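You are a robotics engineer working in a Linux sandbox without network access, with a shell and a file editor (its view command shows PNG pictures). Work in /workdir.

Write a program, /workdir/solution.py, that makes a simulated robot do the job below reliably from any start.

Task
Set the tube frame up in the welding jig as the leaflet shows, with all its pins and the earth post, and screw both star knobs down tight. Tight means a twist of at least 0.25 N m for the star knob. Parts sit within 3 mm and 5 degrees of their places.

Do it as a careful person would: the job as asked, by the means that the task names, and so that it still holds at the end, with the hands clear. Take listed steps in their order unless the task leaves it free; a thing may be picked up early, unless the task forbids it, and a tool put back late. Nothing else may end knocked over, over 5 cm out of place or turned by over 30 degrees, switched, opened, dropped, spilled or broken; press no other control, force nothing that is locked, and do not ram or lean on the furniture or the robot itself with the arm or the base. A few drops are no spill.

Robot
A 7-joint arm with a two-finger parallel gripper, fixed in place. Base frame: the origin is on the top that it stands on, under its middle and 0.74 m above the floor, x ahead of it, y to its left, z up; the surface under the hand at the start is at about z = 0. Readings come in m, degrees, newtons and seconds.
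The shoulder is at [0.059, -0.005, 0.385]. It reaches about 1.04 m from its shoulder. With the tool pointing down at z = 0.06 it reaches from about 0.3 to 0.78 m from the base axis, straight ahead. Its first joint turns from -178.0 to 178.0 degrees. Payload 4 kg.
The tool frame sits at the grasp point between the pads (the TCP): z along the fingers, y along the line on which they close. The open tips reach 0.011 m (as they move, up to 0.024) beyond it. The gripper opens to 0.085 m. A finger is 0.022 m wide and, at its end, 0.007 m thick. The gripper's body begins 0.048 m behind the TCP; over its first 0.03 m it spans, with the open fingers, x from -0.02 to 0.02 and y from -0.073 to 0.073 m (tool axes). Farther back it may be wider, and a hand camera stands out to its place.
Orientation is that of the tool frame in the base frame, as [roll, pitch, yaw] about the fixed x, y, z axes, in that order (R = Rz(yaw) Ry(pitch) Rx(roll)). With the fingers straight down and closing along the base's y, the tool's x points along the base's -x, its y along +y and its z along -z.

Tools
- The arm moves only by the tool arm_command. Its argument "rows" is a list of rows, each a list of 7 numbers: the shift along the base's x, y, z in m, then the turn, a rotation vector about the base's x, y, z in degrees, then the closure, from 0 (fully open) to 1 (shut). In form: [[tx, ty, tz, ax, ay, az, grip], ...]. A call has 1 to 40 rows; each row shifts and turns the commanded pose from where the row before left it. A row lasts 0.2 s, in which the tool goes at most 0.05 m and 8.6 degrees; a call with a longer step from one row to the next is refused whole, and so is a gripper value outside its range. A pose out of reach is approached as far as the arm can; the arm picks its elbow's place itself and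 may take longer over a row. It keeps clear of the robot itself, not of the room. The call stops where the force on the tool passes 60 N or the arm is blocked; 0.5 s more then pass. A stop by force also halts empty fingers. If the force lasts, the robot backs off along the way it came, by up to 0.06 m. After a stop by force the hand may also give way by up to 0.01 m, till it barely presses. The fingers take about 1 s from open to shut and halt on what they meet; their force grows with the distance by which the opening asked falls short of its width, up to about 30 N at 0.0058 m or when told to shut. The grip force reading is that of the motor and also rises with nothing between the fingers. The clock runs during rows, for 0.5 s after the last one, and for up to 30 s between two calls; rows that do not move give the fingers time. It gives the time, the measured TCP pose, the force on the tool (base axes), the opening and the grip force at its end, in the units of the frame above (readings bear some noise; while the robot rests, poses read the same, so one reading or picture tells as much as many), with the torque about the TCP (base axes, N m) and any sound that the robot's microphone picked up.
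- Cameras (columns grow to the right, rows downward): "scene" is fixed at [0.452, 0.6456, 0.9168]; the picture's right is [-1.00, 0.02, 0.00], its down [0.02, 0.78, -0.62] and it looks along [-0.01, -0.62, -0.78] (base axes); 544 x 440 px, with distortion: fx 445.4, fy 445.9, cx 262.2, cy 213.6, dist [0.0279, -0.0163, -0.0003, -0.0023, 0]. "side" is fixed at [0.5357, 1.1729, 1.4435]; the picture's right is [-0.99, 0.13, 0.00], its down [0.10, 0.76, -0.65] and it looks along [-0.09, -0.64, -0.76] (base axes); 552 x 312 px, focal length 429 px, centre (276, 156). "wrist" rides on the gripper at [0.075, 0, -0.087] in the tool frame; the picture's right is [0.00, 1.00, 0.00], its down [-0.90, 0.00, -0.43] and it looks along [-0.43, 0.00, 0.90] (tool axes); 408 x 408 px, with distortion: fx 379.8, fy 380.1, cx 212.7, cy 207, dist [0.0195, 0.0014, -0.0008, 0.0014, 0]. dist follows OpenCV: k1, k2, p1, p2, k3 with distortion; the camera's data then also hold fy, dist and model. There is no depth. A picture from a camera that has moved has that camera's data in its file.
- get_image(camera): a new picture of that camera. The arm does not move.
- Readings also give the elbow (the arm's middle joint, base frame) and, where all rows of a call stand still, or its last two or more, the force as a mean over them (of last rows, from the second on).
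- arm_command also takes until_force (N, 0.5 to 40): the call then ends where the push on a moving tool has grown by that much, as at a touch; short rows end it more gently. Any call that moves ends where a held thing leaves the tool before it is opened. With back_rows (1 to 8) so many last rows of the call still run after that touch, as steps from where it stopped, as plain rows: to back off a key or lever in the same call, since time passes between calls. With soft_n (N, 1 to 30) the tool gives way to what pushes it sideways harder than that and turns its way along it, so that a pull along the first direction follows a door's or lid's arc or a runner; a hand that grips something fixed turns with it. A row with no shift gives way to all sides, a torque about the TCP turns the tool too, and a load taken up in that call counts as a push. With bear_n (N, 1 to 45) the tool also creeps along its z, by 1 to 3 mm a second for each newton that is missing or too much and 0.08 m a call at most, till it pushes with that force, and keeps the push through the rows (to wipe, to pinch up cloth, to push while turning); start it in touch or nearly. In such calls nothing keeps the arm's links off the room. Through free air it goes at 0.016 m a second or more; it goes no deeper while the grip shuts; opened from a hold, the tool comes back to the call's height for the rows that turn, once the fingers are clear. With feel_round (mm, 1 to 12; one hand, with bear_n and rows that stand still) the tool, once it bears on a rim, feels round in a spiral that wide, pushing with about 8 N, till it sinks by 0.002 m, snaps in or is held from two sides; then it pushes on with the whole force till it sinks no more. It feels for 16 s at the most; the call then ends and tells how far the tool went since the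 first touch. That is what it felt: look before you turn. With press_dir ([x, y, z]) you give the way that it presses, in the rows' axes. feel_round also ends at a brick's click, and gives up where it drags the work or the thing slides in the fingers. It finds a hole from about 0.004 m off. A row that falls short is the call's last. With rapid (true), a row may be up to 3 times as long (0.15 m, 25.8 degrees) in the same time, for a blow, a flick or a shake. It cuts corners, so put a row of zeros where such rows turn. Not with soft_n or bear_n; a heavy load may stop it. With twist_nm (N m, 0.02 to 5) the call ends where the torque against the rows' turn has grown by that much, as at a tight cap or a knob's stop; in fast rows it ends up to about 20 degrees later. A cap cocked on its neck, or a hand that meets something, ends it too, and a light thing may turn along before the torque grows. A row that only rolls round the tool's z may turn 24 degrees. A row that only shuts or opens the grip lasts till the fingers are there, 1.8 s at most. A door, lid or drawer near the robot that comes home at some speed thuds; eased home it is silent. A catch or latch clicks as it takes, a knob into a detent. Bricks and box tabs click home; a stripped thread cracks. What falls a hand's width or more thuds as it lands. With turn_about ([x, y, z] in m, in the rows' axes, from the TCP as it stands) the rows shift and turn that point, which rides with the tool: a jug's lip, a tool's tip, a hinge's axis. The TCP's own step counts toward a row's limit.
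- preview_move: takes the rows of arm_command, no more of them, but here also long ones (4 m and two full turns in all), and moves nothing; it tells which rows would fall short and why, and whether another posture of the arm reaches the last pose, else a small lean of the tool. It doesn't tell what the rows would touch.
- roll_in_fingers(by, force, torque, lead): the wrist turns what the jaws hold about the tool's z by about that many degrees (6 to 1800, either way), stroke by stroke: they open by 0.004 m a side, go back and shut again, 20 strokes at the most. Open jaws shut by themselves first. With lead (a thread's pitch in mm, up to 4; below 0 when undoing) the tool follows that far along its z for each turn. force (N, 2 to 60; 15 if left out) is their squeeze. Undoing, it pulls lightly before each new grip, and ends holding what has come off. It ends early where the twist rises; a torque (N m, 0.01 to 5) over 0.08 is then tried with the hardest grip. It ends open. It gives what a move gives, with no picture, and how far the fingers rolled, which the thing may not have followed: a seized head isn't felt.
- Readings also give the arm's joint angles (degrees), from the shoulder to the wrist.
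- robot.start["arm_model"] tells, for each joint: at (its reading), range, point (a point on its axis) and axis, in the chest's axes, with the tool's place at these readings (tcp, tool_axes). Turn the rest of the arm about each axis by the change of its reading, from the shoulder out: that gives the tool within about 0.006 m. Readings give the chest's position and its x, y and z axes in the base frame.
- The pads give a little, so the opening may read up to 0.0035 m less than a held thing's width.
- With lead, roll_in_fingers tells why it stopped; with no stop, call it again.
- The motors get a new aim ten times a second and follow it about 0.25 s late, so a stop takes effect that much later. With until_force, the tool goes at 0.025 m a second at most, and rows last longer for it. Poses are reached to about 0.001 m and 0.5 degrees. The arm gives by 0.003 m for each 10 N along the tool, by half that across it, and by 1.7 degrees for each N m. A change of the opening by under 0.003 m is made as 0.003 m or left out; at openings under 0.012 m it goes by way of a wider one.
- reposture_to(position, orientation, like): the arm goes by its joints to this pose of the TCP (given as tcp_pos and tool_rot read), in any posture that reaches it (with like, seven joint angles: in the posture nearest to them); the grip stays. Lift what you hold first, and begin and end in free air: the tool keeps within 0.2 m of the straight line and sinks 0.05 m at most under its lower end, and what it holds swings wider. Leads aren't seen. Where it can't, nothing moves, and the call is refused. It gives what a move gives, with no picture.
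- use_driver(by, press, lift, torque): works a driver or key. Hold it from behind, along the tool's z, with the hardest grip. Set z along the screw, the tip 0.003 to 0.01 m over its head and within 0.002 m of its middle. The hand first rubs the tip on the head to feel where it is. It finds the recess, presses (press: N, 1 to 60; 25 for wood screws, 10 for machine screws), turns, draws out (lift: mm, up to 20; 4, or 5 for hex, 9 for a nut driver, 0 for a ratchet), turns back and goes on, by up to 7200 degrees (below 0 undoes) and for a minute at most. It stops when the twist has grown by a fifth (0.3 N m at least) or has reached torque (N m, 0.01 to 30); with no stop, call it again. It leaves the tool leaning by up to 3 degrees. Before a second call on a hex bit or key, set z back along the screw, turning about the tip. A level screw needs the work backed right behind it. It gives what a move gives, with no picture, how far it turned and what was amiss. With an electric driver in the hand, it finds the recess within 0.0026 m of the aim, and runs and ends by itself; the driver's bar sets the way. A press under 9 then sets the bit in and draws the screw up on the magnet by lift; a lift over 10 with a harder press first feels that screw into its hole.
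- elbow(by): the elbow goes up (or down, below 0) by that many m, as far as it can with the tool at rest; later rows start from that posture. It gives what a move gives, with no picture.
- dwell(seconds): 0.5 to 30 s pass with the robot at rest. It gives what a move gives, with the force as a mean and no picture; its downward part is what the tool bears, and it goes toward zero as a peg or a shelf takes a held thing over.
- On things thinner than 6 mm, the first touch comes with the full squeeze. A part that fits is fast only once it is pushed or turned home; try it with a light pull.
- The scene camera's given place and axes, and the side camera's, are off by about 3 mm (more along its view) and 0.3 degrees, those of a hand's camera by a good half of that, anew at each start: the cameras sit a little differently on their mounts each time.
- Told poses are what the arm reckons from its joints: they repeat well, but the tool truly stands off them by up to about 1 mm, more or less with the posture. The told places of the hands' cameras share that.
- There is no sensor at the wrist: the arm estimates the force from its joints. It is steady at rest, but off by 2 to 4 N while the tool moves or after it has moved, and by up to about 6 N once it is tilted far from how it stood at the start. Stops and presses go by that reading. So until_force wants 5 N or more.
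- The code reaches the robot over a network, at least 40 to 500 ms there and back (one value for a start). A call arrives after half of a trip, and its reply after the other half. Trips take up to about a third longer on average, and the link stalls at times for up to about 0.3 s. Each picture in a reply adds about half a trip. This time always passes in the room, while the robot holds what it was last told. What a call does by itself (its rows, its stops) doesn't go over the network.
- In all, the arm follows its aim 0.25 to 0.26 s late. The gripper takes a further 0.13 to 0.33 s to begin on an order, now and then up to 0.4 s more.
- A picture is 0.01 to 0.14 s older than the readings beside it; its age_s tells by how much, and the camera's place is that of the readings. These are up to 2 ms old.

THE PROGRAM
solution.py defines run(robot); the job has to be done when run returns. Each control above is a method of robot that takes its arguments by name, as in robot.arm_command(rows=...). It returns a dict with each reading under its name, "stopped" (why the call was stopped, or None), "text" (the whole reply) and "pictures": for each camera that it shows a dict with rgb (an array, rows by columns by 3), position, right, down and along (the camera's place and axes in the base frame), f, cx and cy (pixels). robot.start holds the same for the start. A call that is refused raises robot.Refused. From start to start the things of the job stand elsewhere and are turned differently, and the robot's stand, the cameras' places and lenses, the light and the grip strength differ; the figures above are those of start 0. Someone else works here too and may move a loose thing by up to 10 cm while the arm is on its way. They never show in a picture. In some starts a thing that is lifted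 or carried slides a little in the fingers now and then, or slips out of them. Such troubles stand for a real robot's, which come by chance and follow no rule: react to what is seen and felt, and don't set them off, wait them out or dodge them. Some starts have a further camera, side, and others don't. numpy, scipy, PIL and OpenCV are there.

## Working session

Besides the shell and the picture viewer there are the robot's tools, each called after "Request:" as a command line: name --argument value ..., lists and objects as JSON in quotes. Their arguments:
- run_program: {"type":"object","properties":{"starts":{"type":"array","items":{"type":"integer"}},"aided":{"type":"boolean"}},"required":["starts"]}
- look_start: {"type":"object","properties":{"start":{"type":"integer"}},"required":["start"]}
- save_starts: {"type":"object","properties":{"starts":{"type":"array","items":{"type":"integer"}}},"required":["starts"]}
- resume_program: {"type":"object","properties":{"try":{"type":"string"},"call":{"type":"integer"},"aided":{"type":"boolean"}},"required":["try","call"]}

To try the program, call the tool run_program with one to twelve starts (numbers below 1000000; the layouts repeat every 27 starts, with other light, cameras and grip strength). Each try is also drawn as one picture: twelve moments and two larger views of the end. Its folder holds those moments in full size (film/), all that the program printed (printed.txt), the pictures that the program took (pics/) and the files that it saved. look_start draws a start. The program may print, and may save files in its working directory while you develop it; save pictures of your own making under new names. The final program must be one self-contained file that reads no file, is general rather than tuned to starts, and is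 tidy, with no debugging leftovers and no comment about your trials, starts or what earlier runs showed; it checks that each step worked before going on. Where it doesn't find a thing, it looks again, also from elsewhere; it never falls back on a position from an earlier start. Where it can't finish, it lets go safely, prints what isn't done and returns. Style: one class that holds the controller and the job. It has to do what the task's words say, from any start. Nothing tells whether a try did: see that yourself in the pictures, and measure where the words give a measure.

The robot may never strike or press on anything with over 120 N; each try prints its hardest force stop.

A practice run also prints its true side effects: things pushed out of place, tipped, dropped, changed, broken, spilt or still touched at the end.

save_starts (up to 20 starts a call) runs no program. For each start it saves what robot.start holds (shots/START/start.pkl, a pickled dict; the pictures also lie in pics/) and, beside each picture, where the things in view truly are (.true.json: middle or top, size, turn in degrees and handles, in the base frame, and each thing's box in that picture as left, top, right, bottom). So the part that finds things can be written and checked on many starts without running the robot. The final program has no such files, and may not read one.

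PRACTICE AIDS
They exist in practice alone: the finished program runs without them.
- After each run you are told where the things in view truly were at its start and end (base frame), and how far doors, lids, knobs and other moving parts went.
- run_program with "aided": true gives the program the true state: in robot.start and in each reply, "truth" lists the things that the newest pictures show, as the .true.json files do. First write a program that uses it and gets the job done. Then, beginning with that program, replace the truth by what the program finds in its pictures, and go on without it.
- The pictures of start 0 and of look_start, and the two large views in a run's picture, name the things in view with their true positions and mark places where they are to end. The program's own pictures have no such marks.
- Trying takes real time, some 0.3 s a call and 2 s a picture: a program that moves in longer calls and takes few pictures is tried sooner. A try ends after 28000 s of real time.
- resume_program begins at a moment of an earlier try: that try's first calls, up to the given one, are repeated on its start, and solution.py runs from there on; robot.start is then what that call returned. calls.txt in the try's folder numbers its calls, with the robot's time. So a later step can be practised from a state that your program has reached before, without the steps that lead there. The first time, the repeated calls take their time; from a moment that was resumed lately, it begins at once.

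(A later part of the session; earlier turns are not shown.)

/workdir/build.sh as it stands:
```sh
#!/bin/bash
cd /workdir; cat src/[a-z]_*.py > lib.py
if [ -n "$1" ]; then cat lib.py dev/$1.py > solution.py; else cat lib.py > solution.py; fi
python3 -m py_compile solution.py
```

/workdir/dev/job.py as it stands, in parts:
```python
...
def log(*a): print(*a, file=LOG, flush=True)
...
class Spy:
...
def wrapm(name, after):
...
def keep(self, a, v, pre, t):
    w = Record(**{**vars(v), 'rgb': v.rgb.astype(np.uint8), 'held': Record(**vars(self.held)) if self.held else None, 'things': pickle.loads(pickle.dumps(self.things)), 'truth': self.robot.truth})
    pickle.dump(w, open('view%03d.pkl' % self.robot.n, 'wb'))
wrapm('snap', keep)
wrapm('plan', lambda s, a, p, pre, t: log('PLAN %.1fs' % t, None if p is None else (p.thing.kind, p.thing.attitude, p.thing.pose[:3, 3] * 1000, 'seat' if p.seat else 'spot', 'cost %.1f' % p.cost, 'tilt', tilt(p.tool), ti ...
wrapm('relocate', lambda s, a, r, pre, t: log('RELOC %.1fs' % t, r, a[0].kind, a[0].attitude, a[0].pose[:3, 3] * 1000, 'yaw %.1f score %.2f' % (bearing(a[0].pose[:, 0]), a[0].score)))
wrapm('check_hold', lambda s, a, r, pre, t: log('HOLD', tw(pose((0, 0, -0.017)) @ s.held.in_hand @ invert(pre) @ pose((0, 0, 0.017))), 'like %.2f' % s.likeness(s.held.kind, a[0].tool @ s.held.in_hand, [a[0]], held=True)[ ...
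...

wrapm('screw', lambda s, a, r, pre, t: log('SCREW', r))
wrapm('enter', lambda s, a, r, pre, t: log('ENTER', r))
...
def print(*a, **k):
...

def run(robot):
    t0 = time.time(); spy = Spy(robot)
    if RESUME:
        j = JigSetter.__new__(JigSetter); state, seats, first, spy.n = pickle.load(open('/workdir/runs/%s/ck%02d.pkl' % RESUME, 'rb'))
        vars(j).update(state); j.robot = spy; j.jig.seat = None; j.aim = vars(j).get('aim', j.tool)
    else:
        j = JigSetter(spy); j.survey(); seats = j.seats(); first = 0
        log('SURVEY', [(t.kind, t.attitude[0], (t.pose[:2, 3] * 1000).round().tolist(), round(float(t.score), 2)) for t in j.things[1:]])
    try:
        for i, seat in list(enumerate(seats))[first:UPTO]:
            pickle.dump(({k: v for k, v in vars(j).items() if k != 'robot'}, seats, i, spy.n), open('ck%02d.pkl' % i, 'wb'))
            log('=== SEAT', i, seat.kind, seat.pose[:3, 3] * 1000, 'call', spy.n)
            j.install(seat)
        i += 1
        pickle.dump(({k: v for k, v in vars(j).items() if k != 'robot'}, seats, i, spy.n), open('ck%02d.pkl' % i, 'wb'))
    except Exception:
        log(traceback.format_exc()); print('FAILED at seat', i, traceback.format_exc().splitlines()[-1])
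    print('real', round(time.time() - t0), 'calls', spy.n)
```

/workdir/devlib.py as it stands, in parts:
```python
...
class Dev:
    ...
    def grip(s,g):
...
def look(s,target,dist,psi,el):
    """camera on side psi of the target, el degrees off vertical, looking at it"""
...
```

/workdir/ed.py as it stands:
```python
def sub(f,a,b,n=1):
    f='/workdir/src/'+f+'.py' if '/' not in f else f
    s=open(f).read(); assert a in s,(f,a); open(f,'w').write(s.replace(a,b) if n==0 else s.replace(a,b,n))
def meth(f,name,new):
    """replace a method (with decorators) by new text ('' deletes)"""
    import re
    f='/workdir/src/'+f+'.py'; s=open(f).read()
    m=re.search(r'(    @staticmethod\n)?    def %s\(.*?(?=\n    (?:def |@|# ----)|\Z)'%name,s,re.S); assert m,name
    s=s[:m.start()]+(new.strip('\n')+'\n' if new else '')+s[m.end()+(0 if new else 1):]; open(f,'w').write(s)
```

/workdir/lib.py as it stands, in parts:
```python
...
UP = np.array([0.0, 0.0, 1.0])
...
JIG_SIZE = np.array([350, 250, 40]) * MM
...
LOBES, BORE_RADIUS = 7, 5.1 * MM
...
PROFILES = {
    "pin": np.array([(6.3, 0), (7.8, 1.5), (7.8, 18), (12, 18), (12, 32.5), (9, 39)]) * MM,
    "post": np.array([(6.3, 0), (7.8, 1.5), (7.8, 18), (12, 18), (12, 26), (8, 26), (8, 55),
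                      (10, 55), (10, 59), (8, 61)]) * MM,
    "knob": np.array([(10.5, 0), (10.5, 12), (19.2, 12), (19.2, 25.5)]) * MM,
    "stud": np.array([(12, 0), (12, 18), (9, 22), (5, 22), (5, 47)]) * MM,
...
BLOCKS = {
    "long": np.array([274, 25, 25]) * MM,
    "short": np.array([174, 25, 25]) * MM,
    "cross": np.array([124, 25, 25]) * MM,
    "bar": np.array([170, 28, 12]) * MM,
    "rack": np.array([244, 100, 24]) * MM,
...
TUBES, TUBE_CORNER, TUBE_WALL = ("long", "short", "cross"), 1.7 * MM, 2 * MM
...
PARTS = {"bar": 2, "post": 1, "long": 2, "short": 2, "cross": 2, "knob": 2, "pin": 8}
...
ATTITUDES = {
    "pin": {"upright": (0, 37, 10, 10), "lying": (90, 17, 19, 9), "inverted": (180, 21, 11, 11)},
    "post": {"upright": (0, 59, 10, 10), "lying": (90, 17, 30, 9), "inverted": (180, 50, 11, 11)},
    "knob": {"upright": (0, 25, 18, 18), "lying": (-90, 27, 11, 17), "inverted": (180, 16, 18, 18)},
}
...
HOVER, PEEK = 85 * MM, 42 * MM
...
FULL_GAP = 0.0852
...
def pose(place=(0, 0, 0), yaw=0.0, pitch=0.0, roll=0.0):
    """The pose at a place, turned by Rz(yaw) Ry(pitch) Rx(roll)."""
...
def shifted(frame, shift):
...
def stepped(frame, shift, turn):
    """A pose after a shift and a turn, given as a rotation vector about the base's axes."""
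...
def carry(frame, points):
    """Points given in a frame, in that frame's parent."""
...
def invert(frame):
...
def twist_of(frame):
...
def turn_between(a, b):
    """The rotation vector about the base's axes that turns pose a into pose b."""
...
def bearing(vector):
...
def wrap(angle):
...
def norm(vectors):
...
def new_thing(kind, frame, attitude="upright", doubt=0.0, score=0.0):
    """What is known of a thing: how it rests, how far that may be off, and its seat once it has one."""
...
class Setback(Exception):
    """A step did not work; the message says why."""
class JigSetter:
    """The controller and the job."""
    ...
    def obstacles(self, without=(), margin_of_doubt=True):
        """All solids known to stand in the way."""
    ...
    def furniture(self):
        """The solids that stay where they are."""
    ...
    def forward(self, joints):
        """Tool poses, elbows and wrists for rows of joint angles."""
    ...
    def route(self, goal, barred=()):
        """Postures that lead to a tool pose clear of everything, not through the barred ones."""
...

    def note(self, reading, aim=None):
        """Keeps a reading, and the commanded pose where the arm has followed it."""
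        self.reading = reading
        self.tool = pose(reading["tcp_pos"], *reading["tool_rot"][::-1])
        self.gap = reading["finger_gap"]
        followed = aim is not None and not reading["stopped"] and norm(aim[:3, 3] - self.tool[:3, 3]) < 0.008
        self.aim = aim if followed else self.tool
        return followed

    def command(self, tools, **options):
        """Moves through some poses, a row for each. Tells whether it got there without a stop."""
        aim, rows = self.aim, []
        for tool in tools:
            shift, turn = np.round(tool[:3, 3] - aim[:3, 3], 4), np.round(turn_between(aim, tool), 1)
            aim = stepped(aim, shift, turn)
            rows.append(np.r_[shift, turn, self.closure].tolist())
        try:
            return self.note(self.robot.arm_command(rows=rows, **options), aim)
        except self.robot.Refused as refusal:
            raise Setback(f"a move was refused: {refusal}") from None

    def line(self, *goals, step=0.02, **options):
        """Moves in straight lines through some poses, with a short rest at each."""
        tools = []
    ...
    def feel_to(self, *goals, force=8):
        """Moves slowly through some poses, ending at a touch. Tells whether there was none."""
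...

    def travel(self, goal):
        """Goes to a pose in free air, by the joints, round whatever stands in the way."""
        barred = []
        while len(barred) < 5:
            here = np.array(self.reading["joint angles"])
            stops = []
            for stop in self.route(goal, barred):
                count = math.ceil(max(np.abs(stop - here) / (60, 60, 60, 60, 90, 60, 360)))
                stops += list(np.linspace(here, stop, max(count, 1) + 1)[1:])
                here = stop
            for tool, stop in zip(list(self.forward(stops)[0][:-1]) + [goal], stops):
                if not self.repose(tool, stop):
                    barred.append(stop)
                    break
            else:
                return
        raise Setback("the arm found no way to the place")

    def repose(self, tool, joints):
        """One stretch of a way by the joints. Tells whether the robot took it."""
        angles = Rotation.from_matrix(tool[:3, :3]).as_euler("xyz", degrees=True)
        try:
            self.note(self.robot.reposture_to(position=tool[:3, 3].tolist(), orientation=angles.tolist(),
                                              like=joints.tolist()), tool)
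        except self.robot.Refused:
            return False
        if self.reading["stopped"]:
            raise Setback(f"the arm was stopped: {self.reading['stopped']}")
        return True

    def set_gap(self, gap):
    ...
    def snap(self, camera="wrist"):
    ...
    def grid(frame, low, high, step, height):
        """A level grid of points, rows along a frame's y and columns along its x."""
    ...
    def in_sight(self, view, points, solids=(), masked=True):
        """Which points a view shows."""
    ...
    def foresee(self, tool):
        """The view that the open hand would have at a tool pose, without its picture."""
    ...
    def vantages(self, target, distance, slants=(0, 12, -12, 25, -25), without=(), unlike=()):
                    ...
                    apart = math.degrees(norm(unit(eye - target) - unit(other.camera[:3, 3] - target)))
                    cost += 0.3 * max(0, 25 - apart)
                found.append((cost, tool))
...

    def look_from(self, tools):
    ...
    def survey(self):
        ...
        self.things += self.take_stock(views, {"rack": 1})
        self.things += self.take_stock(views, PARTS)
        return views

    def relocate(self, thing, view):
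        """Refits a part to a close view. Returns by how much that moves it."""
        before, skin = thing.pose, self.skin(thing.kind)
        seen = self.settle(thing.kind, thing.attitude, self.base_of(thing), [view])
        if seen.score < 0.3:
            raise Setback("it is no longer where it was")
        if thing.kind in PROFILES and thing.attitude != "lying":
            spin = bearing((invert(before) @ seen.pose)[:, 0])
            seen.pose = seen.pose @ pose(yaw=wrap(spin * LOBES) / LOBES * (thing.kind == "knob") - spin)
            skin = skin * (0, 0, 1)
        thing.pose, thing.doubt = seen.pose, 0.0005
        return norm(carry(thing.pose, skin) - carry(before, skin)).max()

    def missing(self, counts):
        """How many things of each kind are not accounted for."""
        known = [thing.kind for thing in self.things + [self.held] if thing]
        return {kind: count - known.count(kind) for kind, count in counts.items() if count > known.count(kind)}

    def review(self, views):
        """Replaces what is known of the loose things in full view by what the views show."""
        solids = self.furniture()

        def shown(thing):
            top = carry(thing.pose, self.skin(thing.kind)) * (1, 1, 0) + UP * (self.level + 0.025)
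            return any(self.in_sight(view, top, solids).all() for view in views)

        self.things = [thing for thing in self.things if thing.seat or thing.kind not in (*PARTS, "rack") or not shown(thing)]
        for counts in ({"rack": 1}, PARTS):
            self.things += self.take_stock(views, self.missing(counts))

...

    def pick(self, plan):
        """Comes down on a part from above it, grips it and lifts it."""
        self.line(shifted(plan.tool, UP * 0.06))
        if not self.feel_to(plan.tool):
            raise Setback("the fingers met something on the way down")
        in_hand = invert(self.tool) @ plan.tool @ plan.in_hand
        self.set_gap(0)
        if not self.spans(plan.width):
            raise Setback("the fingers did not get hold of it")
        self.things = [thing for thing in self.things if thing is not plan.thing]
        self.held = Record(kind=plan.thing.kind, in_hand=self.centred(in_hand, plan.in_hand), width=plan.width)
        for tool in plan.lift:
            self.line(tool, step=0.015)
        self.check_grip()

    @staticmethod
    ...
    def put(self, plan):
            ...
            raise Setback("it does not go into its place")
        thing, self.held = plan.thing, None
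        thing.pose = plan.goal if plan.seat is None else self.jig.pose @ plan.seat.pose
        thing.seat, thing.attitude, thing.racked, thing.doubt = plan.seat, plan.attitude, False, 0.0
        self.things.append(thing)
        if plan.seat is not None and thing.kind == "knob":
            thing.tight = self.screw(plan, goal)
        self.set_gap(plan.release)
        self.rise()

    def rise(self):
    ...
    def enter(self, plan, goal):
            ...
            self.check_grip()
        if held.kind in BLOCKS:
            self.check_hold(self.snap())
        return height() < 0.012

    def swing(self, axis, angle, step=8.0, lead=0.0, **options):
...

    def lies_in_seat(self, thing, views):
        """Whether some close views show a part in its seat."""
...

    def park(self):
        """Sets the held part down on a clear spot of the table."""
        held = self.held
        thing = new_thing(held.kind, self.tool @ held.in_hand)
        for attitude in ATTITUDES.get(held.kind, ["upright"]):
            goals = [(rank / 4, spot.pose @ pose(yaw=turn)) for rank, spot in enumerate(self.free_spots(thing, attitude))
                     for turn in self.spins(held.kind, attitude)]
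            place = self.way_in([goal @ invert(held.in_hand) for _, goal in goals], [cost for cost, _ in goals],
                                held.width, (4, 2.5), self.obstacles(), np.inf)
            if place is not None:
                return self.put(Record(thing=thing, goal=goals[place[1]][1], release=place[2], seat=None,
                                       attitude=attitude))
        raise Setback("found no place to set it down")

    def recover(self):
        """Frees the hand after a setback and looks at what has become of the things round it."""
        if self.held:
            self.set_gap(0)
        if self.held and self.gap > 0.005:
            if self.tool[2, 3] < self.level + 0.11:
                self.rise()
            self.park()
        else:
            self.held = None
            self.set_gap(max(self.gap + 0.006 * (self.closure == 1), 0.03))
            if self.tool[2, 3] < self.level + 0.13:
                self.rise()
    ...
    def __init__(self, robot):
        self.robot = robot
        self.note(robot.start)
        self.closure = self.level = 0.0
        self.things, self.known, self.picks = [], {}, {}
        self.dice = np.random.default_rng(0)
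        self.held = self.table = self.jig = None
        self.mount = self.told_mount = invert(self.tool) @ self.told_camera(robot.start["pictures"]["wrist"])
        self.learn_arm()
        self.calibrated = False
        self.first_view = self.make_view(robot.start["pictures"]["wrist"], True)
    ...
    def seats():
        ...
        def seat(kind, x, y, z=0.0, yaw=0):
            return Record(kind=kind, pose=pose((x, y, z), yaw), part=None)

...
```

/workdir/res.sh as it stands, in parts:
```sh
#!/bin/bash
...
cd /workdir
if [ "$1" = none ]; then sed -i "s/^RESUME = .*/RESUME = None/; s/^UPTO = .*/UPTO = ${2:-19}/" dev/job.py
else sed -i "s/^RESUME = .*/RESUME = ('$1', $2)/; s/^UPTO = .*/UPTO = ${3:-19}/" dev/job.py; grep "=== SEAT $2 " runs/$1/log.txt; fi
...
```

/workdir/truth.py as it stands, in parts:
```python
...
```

View /workdir/v/a.png

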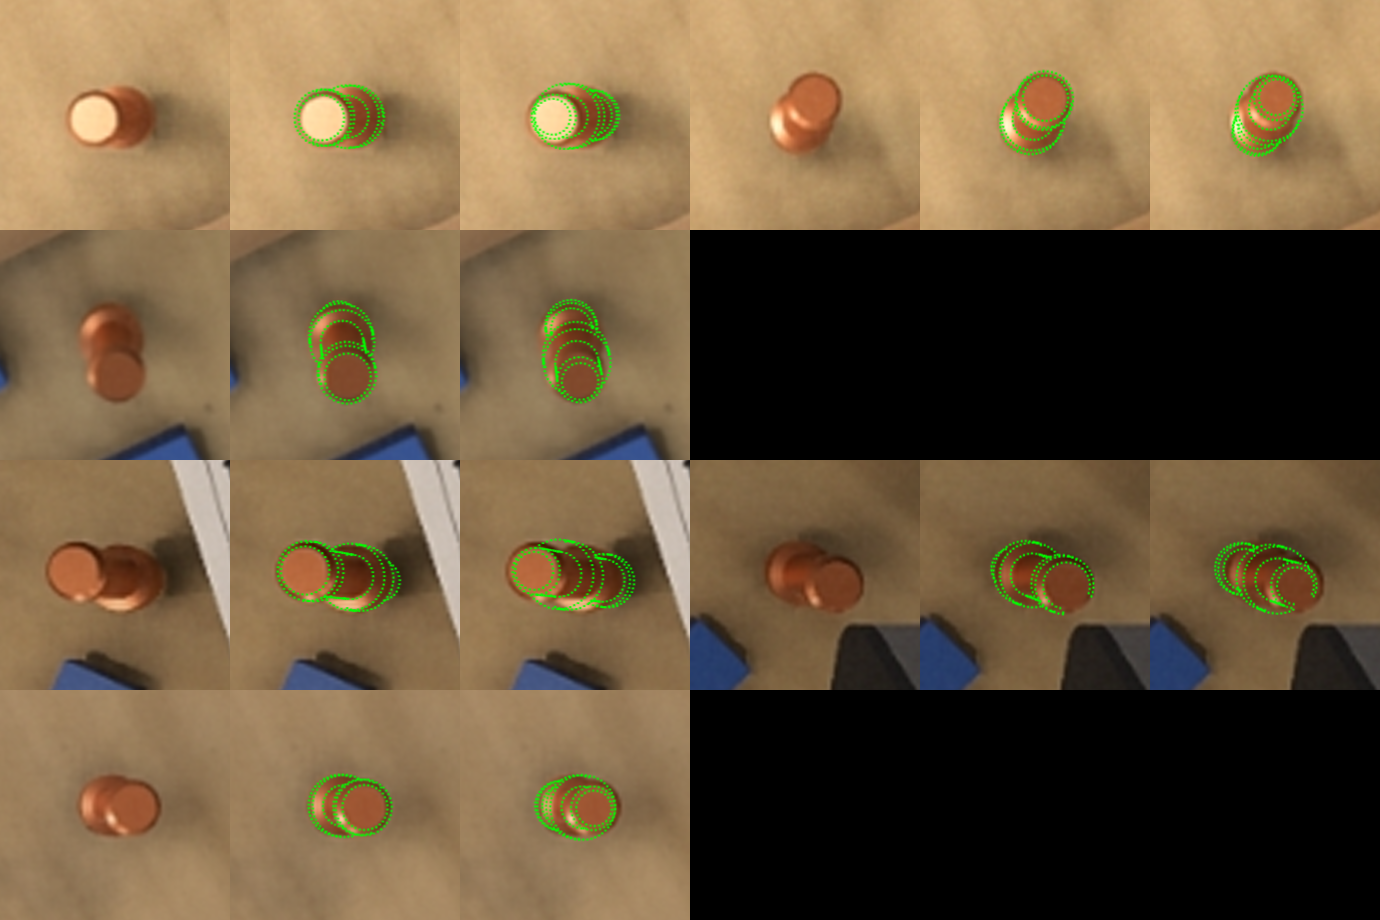

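```bash
cd /workdir && python3 - <<'E'
from ed import *
sub('a_head','"inverted": (180, 50, 11, 11)','"inverted": (180, 59, 10, 10)')
E
./build.sh; cat > t33.py <<'E'
from off import *
import re,sys,collections
R=collections.defaultdict(list)
for d in sys.argv[1:]:
    run=d[5:]; j,_=loadck(run,0); L=open(d+'/log.txt').read().split('\n')
    for a,b in zip(L,L[1:]):
        m=re.match(r'RELOC \S+ True (\w+) (\w+) \[(.*?)\] yaw (\S+)',b)
        if not m or 'image' not in a or (run=='022_start1' and int(a.split()[0][1:])>660): continue
        v=loadview(run,int(a.split()[0][1:])); j.things=v.things; kind,att=m.group(1,2); p=np.array(m.group(3).split(),float)/1000
        t=min([t for t in j.things if t.kind==kind],key=lambda t:norm(t.pose[:3,3]-p))
        if norm(t.pose[:3,3]-p)>0.008 or kind=='knob' and att=='lying' or len(R[kind,att])>22 or (kind,att)==('pin','upright') and np.random.rand()<0.6: continue
        b0=j.base_of(t); s=j.settle(kind,att,b0,[v]); j.known={}
        o={'upright':'inverted','inverted':'upright'}.get(att) if kind in PROFILES else None
        flip=j.settle(kind,o,b0,[v]).score if o else 0
        false=max(j.settle(kind,att,b0@pose((x,y)),[v]).score for x,y in ((0,0.018),(0.04,-0.05)))
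        R[kind,att].append((s.score,s.score-flip,false,abs(tw(invert(t.pose)@s.pose)[0])))
for k,r in R.items():
    r=np.array(r); print(k,len(r),'true',np.percentile(r[:,0],(0,10,50)).round(2),'lead',np.percentile(r[:,1],(0,10,50)).round(2),'false',np.percentile(r[:,2],(50,90,100)).round(2),'dx',np.percentile(r[:,3],(50,90,100)).round(1))
E
export OMP_NUM_THREADS=1 OPENBLAS_NUM_THREADS=1; python3 t33.py runs/022_start{0,1,5,6,7,9} > v/o1.txt & python3 t33.py runs/022_start{11,12,13,16,17,25}; wait; cat v/o1.txt
```

```text
('pin', 'upright') 19 true [0.36 0.38 0.47] lead [0.1  0.12 0.15] false [0.17 0.2  0.22] dx [0.2 0.9 1.7]
('pin', 'inverted') 1 true [0.58 0.58 0.58] lead [0.17 0.17 0.17] false [0.24 0.24 0.24] dx [0.1 0.1 0.1]
('pin', 'lying') 3 true [0.32 0.34 0.41] lead [0.32 0.34 0.41] false [0.19 0.19 0.19] dx [0. 0. 0.]
('long', 'upright') 8 true [0.45 0.49 0.59] lead [0.45 0.49 0.59] false [0.39 0.41 0.41] dx [0.5 1.3 2. ]
('short', 'upright') 23 true [0.44 0.46 0.61] lead [0.44 0.46 0.61] false [0.24 0.27 0.28] dx [0.3 0.8 2.6]
('cross', 'upright') 8 true [0.52 0.53 0.59] lead [0.52 0.53 0.59] false [0.25 0.38 0.39] dx [0.2 0.5 0.8]
('bar', 'upright') 8 true [0.67 0.68 0.7 ] lead [0.67 0.68 0.7 ] false [0.15 0.27 0.3 ] dx [0.6 1.5 1.8]
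('knob', 'upright') 3 true [0.52 0.53 0.58] lead [0.31 0.31 0.32] false [0.19 0.19 0.19] dx [0.6 1.1 1.2]
('post', 'upright') 1 true [0.5 0.5 0.5] lead [0.21 0.21 0.21] false [0.14 0.14 0.14] dx [0.6 0.6 0.6]
('pin', 'upright') 23 true [0.34 0.37 0.41] lead [0.11 0.12 0.14] false [0.15 0.18 0.22] dx [0.4 1.2 2.3]
('long', 'upright') 10 true [0.53 0.53 0.59] lead [0.53 0.53 0.59] false [0.4  0.46 0.48] dx [0.8 1.2 2.1]
('short', 'upright') 19 true [0.58 0.59 0.62] lead [0.58 0.59 0.62] false [0.27 0.29 0.37] dx [0.3 1.  2.7]
('cross', 'upright') 17 true [0.57 0.58 0.61] lead [0.57 0.58 0.61] false [0.24 0.29 0.31] dx [0.4 1.2 1.5]
('bar', 'upright') 8 true [0.7 0.7 0.7] lead [0.7 0.7 0.7] false [0.27 0.32 0.33] dx [0.4 0.8 1.1]
('knob', 'upright') 2 true [0.57 0.58 0.61] lead [0.33 0.33 0.34] false [0.19 0.19 0.19] dx [0.6 0.6 0.6]
('knob', 'inverted') 2 true [0.67 0.67 0.67] lead [0.16 0.17 0.19] false [0.22 0.24 0.24] dx [1.2 1.5 1.6]
('pin', 'lying') 6 true [0.23 0.34 0.45] lead [0.23 0.34 0.45] false [0.15 0.2  0.22] dx [0. 0. 0.]
('pin', 'inverted') 1 true [0.58 0.58 0.58] lead [0.12 0.12 0.12] false [0.3 0.3 0.3] dx [0.2 0.2 0.2]
```

```bash
cd /workdir && python3 - <<'E'
from ed import *
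meth('f_find','relocate','''
    def relocate(self, thing, view):
        """Refits a part to a close view. Tells whether it lies as it was thought to.

        A part that was just found anew at a place in doubt gets the benefit of that doubt.
        """
        before, base, skin = thing.pose, self.base_of(thing), self.skin(thing.kind)
        seen = self.settle(thing.kind, thing.attitude, base, [view])
        if thing.kind in PROFILES and thing.attitude != "lying" and not thing.astray:
            flipped = self.settle(thing.kind, "inverted" if thing.attitude == "upright" else "upright", base, [view])
            if flipped.score > max(seen.score + 0.03, 0.3):
                thing.pose, thing.attitude = flipped.pose, flipped.attitude
                return False
        if seen.score < (0.42 if thing.kind in BLOCKS else 0.26):
            in_doubt, self.in_doubt = self.in_doubt, before[:3, 3]
            if norm(in_doubt - before[:3, 3]) > 0.004:
                raise Setback("it is no longer where it was")
            return True
        if thing.kind in PROFILES and thing.attitude != "lying":
            spin = bearing((invert(before) @ seen.pose)[:, 0])
            seen.pose = seen.pose @ pose(yaw=wrap(spin * LOBES) / LOBES * (thing.kind == "knob") - spin)
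        thing.pose, thing.doubt = seen.pose, 0.0005
        return norm(carry(thing.pose, skin) - carry(before, skin)).max() < 0.004
''')
sub('f_find','''        self.things = [thing for thing in self.things if thing.seat or thing.kind not in (*PARTS, "rack") or not shown(thing)]
''','''        self.things = [thing for thing in self.things
                       if thing.seat or thing.astray or thing.kind not in (*PARTS, "rack") or not shown(thing)]
''')
sub('f_find','''        self.things += self.take_stock(views, PARTS)
        return views
''','''        self.things += self.take_stock(views, PARTS)
        plate = self.grid(self.jig.pose, -JIG_SIZE / 2, JIG_SIZE / 2, 0.024, middle[2])
        for _ in range(2):
            tools = self.vantages(middle, 0.43, (22, 28, 14), unlike=self.references)[:16]
            unseen = [round(1 - self.in_sight(self.foresee(tool), plate).mean(), 2) for tool in tools]
            self.references.append(self.look_from([tools[index] for index in np.argsort(unseen, kind="stable")]))
''')
sub('d_view','cost += 0.3 * max(0, 25 - apart)','cost += 0.3 * max(0, 32 - apart)')
meth('c_move','command','''
    def command(self, tools, **options):
        """Moves through some poses, a row for each. Tells whether it got there without a stop."""
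        aim, rows = self.aim, []
        for tool in tools:
            shift, turn = np.round(tool[:3, 3] - aim[:3, 3], 4), np.round(turn_between(aim, tool), 1)
            aim = stepped(aim, shift, turn)
            rows.append(np.r_[shift, turn, self.closure].tolist())
        try:
            reading = self.robot.arm_command(rows=rows, **options)
        except self.robot.Refused as refusal:
            raise Setback(f"a move was refused: {refusal}") from None
        return self.note(reading, aim)
''')
meth('c_move','note','''
    def note(self, reading, aim=None):
        """Keeps a reading and the commanded pose, and checks the grip. Tells whether the arm followed."""
        self.reading = reading
        self.tool = pose(reading["tcp_pos"], *reading["tool_rot"][::-1])
        self.gap = reading["finger_gap"]
        followed = aim is not None and not reading["stopped"] and norm(aim[:3, 3] - self.tool[:3, 3]) < 0.008
        self.aim = aim if followed else self.tool
        if self.held and not self.spans(self.held.width):
            held, self.held = self.held, None
            self.set_gap(0)
            if self.gap > 0.005:
                self.held, held.width = held, self.gap
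            raise Setback("it has slipped")
        return followed

    def spans(self, width):
        return -0.0045 < self.gap - width < 0.002
''')
meth('c_move','travel','''
    def travel(self, goal):
        """Goes to a pose in free air, by the joints, round whatever stands in the way."""
        barred = []
        while len(barred) < 6:
            here = np.array(self.reading["joint angles"])
            stops = []
            for stop in self.route(goal, barred[2:]):
                count = math.ceil(max(np.abs(stop - here) / (60, 60, 60, 60, 90, 60, 360)))
                stops += list(np.linspace(here, stop, max(count, 1) + 1)[1:])
                here = stop
            for tool, stop in zip(list(self.forward(stops)[0][:-1]) + [goal], stops):
                if not self.repose(tool, stop):
                    barred.append(stop)
                    if len(barred) <= 2 and self.glide(tool, stop) and tool is goal:
                        return
                    break
            else:
                return
        raise Setback("the arm found no way to the place")

    def glide(self, tool, joints):
        """The tool's path of one stretch of a way, with the posture left to the arm."""
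        tools = [self.aim, *self.forward(np.linspace(self.reading["joint angles"], joints, 6)[1:-1])[0], tool]
        return all(self.line(goal) for goal in tools[1:]) and norm(turn_between(self.tool, tool)) < 2
''')
sub('c_move','''        try:
            self.note(self.robot.reposture_to(position=tool[:3, 3].tolist(), orientation=angles.tolist(),
                                              like=joints.tolist()), tool)
        except self.robot.Refused:
            return False
        if self.reading["stopped"]:
            raise Setback(f"the arm was stopped: {self.reading['stopped']}")
''','''        try:
            reading = self.robot.reposture_to(position=tool[:3, 3].tolist(), orientation=angles.tolist(),
                                              like=joints.tolist())
        except self.robot.Refused:
            return False
        self.note(reading, tool)
        if reading["stopped"]:
            raise Setback(f"the arm was stopped: {reading['stopped']}")
''')
sub('c_move','''        tools = [self.aim, *self.forward(np.linspace(self.reading["joint angles"], joints, 6)[1:-1])[0], tool]
        return all(self.line(goal) for goal in tools[1:]) and''','''        tools = [*self.forward(np.linspace(self.reading["joint angles"], joints, 6)[1:-1])[0], tool]
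        return all(self.line(goal) for goal in tools) and''')
for m in ('loose','spans','check_grip'): meth('h_handle',m,'')
meth('h_handle','fetch','''
    def approach(self, plan):
        """Goes to just over a part and fits the plan to a last look. Tells whether the plan holds."""
        before = plan.thing.pose
        self.set_gap(plan.opening)
        self.travel(plan.tool @ pose((0, 0, -HOVER)))
        as_known = self.relocate(plan.thing, self.snap())
        change = plan.thing.pose @ invert(before)
        plan.tool, plan.lift = change @ plan.tool, [change @ tool for tool in plan.lift]
        return as_known

    def drag(self, plan):
        """Draws a part along the table under the shut finger tips, then looks where it has got to."""
        self.set_gap(0)
        self.line(plan.tool @ pose((0, 0, -0.03)))
        self.feel_to(shifted(plan.tool, UP * 0.004), shifted(plan.tool, -UP * 0.004))
        self.line(self.aim, shifted(self.aim, plan.slide), step=0.002, bear_n=12)
        self.rise()
        self.set_gap(FULL_GAP)
        self.look_again(plan.tool[:3, 3])
''')
meth('h_handle','pick','''
    def pick(self, plan):
        """Comes down on a part, grips it and lifts it."""
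        self.line(plan.tool @ pose((0, 0, -0.06)))
        if not self.feel_to(plan.tool):
            raise Setback("the fingers met something on the way down")
        in_hand = invert(self.tool) @ plan.tool @ plan.in_hand
        self.set_gap(0)
        if not self.spans(plan.width):
            raise Setback("the fingers did not get hold of it")
        self.things = [thing for thing in self.things if thing is not plan.thing]
        self.held = Record(kind=plan.thing.kind, in_hand=self.centred(in_hand, plan.in_hand), width=plan.width)
        for tool in plan.lift:
            self.line(tool, step=0.015)
''')
sub('h_handle','            self.check_grip()\n','',0)
sub('h_handle','        self.check_grip()\n','',0)
sub('h_handle','''        if held.kind in BLOCKS:
            self.check_hold(self.snap())
        return height() < 0.012
''','''        return height() < (0.005 if held.kind in TUBES else 0.012)
''')
sub('h_handle','''        thing, self.held = plan.thing, None
        thing.pose = plan.goal if plan.seat is None else self.jig.pose @ plan.seat.pose
        thing.seat, thing.attitude, thing.racked, thing.doubt = plan.seat, plan.attitude, False, 0.0
        self.things.append(thing)
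        if plan.seat is not None and thing.kind == "knob":
            thing.tight = self.screw(plan, goal)
        self.set_gap(plan.release)
        self.rise()
''','''        kind, self.held = self.held.kind, None
        if plan.seat is None:
            self.things.append(new_thing(kind, plan.goal, plan.attitude, 0.0015))
        elif kind == "knob":
            self.fill(plan.seat)
            plan.seat.loose = not self.screw(plan, goal)
        self.set_gap(plan.release)
        self.rise()

    def fill(self, seat):
        self.things.append(new_thing(seat.kind, self.jig.pose @ seat.pose))
        self.things[-1].seat = seat

    def filled(self, seat):
        return any(thing.seat is seat for thing in self.things)
''')
meth('h_handle','lies_in_seat','''
    def lies_in_seat(self, seat, views):
        """Whether some views show a part in a seat."""
        seated = self.jig_in(views[0]) @ seat.pose
        seen = self.settle(seat.kind, "upright", seated, views)
        off = twist_of(invert(seated) @ seen.pose)
        return seen.score > 0.33 and norm(off[:2]) < (0.0025 if seat.kind in BLOCKS else 0.0015) and (
            seat.kind in PROFILES or abs(off[5]) < math.radians(3))
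''')
meth('h_handle','inspect','''
    def inspect(self, seat):
        """Looks the jig over for a part in the seat at hand, and for missing parts that lie astray."""
        self.set_gap(FULL_GAP)
        views = [self.look_from([reference.tool]) for reference in self.references]
        self.things = [thing for thing in self.things if not thing.astray]
        if seat.kind in self.missing(PARTS) and seat.kind != "knob" and self.lies_in_seat(seat, views):
            self.fill(seat)
        for kind in self.missing(PARTS):
            self.things += self.find_stray(kind, views)
        if self.filled(seat) and not any(thing.astray for thing in self.things):
            self.references = views

    def find_stray(self, kind, views):
        return []
''')
meth('h_handle','park','''
    def park(self):
        """Sets the held part down on a clear spot of the table."""
        held = self.held
        thing = new_thing(held.kind, self.tool @ held.in_hand)
        for drop, attitude in itertools.product((0, 0.006, 0.02), ATTITUDES.get(held.kind, ["upright"])):
            spots = self.free_spots(thing, attitude)
            goals = [(rank / 4, shifted(spot.pose, UP * drop) @ pose(yaw=turn)) for rank, spot in enumerate(spots)
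                     for turn in self.spins(held.kind, attitude)]
            place = goals and self.way_in([goal @ invert(held.in_hand) for _, goal in goals], [cost for cost, _ in goals],
                                          held.width, (4, 2.5), self.obstacles())
            if place:
                return self.put(Record(goal=goals[place.index][1], release=place.opening, seat=None, attitude=attitude))
        raise Setback("found no place to set it down")

    def free_hand(self):
        """Sets down what the hand holds, and takes the hand up and away from what it may touch."""
        if not self.held:
            self.set_gap(max(self.gap + 0.006 * (self.closure == 1), 0.03))
        if self.tool[2, 3] < self.level + 0.125:
            self.line(self.aim @ pose((0, 0, -0.04)) if not self.held else self.aim)
            self.line(shifted(self.aim, UP * max(0, self.level + 0.14 - self.aim[2, 3])))
        if self.held:
            self.park()
        self.set_gap(FULL_GAP)
''')
meth('h_handle','recover','''
    def recover(self, seat):
        """Frees the hand after a setback and looks what has become of the things, ever more widely."""
        place = self.tool[:3, 3]
        self.free_hand()
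        self.look_again(place)
        if self.missing(PARTS) or any(thing.astray for thing in self.things):
            self.inspect(seat)
        if self.missing(PARTS):
            self.review(self.look_round(self.survey_poses((), self.dice.uniform(0.36, 0.47))))
''')
sub('z_job','''        self.note(robot.start)
''','')
sub('z_job','''        self.held = self.table = self.jig = None
''','''        self.held = self.table = self.jig = None
        self.references, self.in_doubt = [], np.zeros(3)
        self.note(robot.start)
''')
sub('z_job','part=None','loose=False')
meth('z_job','install','''
    def advance(self, seat):
        """Makes one move towards filling a seat."""
        plan = self.plan(seat)
        if not self.approach(plan):
            return
        if plan.slide is not None:
            self.drag(plan)
            return
        self.pick(plan)
        self.put(plan)
        if plan.seat is not None:
            self.inspect(seat)
            if not self.filled(seat):
                raise Setback("it does not lie in its place")

    def install(self, seat):
        """Brings a part to its seat, with as many moves and fresh starts as that takes."""
        setbacks, upset = [], False
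        for _ in range(40):
            try:
                if upset:
                    self.recover(seat)
                upset = False
                if self.filled(seat):
                    return
                self.advance(seat)
            except Setback as setback:
                print(f"{seat.kind}: {setback}")
                setbacks.append(str(setback))
                upset = True
                if len(setbacks) > 12 or setbacks[-4:].count(setbacks[-1]) == 4 and "slipped" not in setbacks[-1]:
                    break
        raise Setback(f"the {seat.kind} did not get to its place")
''')
# dev hook
s=open('dev/job.py').read()
s=s.replace("wrapm('plan', lambda s, a, p, pre, t: log('PLAN %.1fs' % t, None if p is None else","wrapm('plan', lambda s, a, p, pre, t: log('PLAN %.1fs' % t, ('drag', p.thing.kind, p.slide) if p.slide is not None else")
s=s.replace("'yaw %.1f score %.2f' % (bearing(a[0].pose[:, 0]), a[0].score)","'yaw %.1f like %.2f' % (bearing(a[0].pose[:, 0]), s.likeness(a[0].kind, a[0].pose, [a[1]], s.furniture())[0])")
s=s.replace("wrapm('screw',","""def seenlog(s, a, r, pre, t):
    seated = JIGIN(s, a[1][0]) @ a[0].pose; seen = s.settle(a[0].kind, 'upright', seated, a[1]); o = tw(invert(seated) @ seen.pose)
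    log('SEEN', r, a[0].kind, o[[0, 1, 5]], '%.2f' % seen.score)
wrapm('lies_in_seat', seenlog)
wrapm('find_stray', lambda s, a, r, pre, t: log('STRAY %.1fs' % t, a[0], [(x.attitude, tw(invert(s.jig.pose) @ x.pose), round(float(x.score), 2)) for x in r]))
wrapm('glide', lambda s, a, r, pre, t: log('GLIDE', r, np.round(s.reading['joint angles']), np.round(a[1])))
wrapm('screw',""")
s=s.replace("wrapm('snap', keep)","JIGIN = JigSetter.jig_in\nwrapm('snap', keep)")
s=s.replace("if k != 'robot'}","if k not in ('robot', 'known', 'picks')}").replace("j.aim = vars(j).get('aim', j.tool)","j.known, j.picks = {}, {}")
s=s.replace("w = Record(**{**vars(v), 'rgb': v.rgb.astype(np.uint8),","w = Record(**{**vars(v), 'rgb': v.rgb.astype(np.uint8), 'slopes': None, 'classes': None,")
open('dev/job.py','w').write(s)
d=s[:s.index('def run(robot)')]+'''
def run(robot):
    t0 = time.time(); spy = Spy(robot); import random
    j = JigSetter(spy); j.survey(); seats = j.seats(); rng = np.random.default_rng(int(abs(j.jig.pose[0, 3]) * 1e7))
    log('SURVEY', [(t.kind, t.attitude[0], (t.pose[:2, 3] * 1000).round().tolist(), round(float(t.score), 2)) for t in j.things[1:]])
    log('=== SEAT', 0, 'x', 0, 'call', spy.n)
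    pickle.dump(({k: v for k, v in vars(j).items() if k not in ('robot', 'known', 'picks')}, seats, 0, spy.n), open('ck00.pkl', 'wb'))
    try:
        for n, i in enumerate([rng.integers(4), 4 + rng.integers(4)] + list(rng.permutation([8, 10, 12, 14, 16, 18])[:3])):
            seat = seats[i]
            try:
                for _ in range(3):
                    plan = j.plan(seat)
                    if j.approach(plan): break
                if plan.slide is not None: continue
                j.pick(plan)
                goal = j.jig.pose @ seat.pose @ pose(yaw=0)
                tool = (plan.goal if plan.seat else goal) @ invert(j.held.in_hand)
                j.travel(shifted(tool, UP * rng.uniform(0.06, 0.11) + np.r_[rng.normal(size=2) * 0.02, 0]))
                j.held = None; j.set_gap(FULL_GAP)
                views = [j.look_from([r.tool]) for r in j.references]
                pickle.dump((seat.kind, j.references, views, j.things, spy.truth), open('drop%d.pkl' % n, 'wb'))
                j.references = views
            except Setback as e:
                log('SAID', e); j.free_hand()
    except Exception:
        log(traceback.format_exc()); print('FAILED at seat', i, traceback.format_exc().splitlines()[-1])
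    print('real', round(time.time() - t0), 'calls', spy.n)
'''
open('dev/drop.py','w').write(d)
E
./res.sh none; ./build.sh drop; python3 -m pyflakes lib.py 2>/dev/null | head; sed -n '/def put/,/def rise/p' src/h_handle.py
```

```text
    def put(self, plan):
        """Carries the held part to its goal and lets go of it there."""
        for _ in range(2):
            self.travel(shifted(plan.goal @ invert(self.held.in_hand), UP * HOVER))
            self.line(shifted(plan.goal @ invert(self.held.in_hand), UP * PEEK))
            view = self.snap()
            self.check_hold(view)
            if plan.seat is None:
                self.feel_to(shifted(plan.goal @ invert(self.held.in_hand), -UP * 0.002))
                break
            goal = self.jig_in(view) @ invert(self.jig.pose) @ plan.goal
            if self.enter(plan, goal):
                break
            self.rise()
        else:
            raise Setback("it does not go into its place")
        kind, self.held = self.held.kind, None
        if plan.seat is None:
            self.things.append(new_thing(kind, plan.goal, plan.attitude, 0.0015))
        elif kind == "knob":
            self.fill(plan.seat)
            plan.seat.loose = not self.screw(plan, goal)
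        self.set_gap(plan.release)
        self.rise()

    def fill(self, seat):
        self.things.append(new_thing(seat.kind, self.jig.pose @ seat.pose))
        self.things[-1].seat = seat

    def filled(self, seat):
        return any(thing.seat is seat for thing in self.things)

    def rise(self):
```

```bash
cd /workdir && python3 - <<'E'
from ed import *
meth('b_body' if 'def airspace' in open('src/b_body.py').read() else 'a_head','airspace','''
    def airspace(self):
        """The obstacles, and a layer over the table and the jig for things that may have moved there."""
        layers = [self.box((-2, -2, -1), (2, 2, self.level + 0.045))]
        if self.calibrated:
            layers.append(self.box(JIG_SIZE * (-0.5, -0.5, 0), JIG_SIZE * (0.5, 0.5, 0.9), self.jig.pose))
        return np.vstack([self.obstacles(), layers])
''')
E
./build.sh drop
```

```text
(no output)
```

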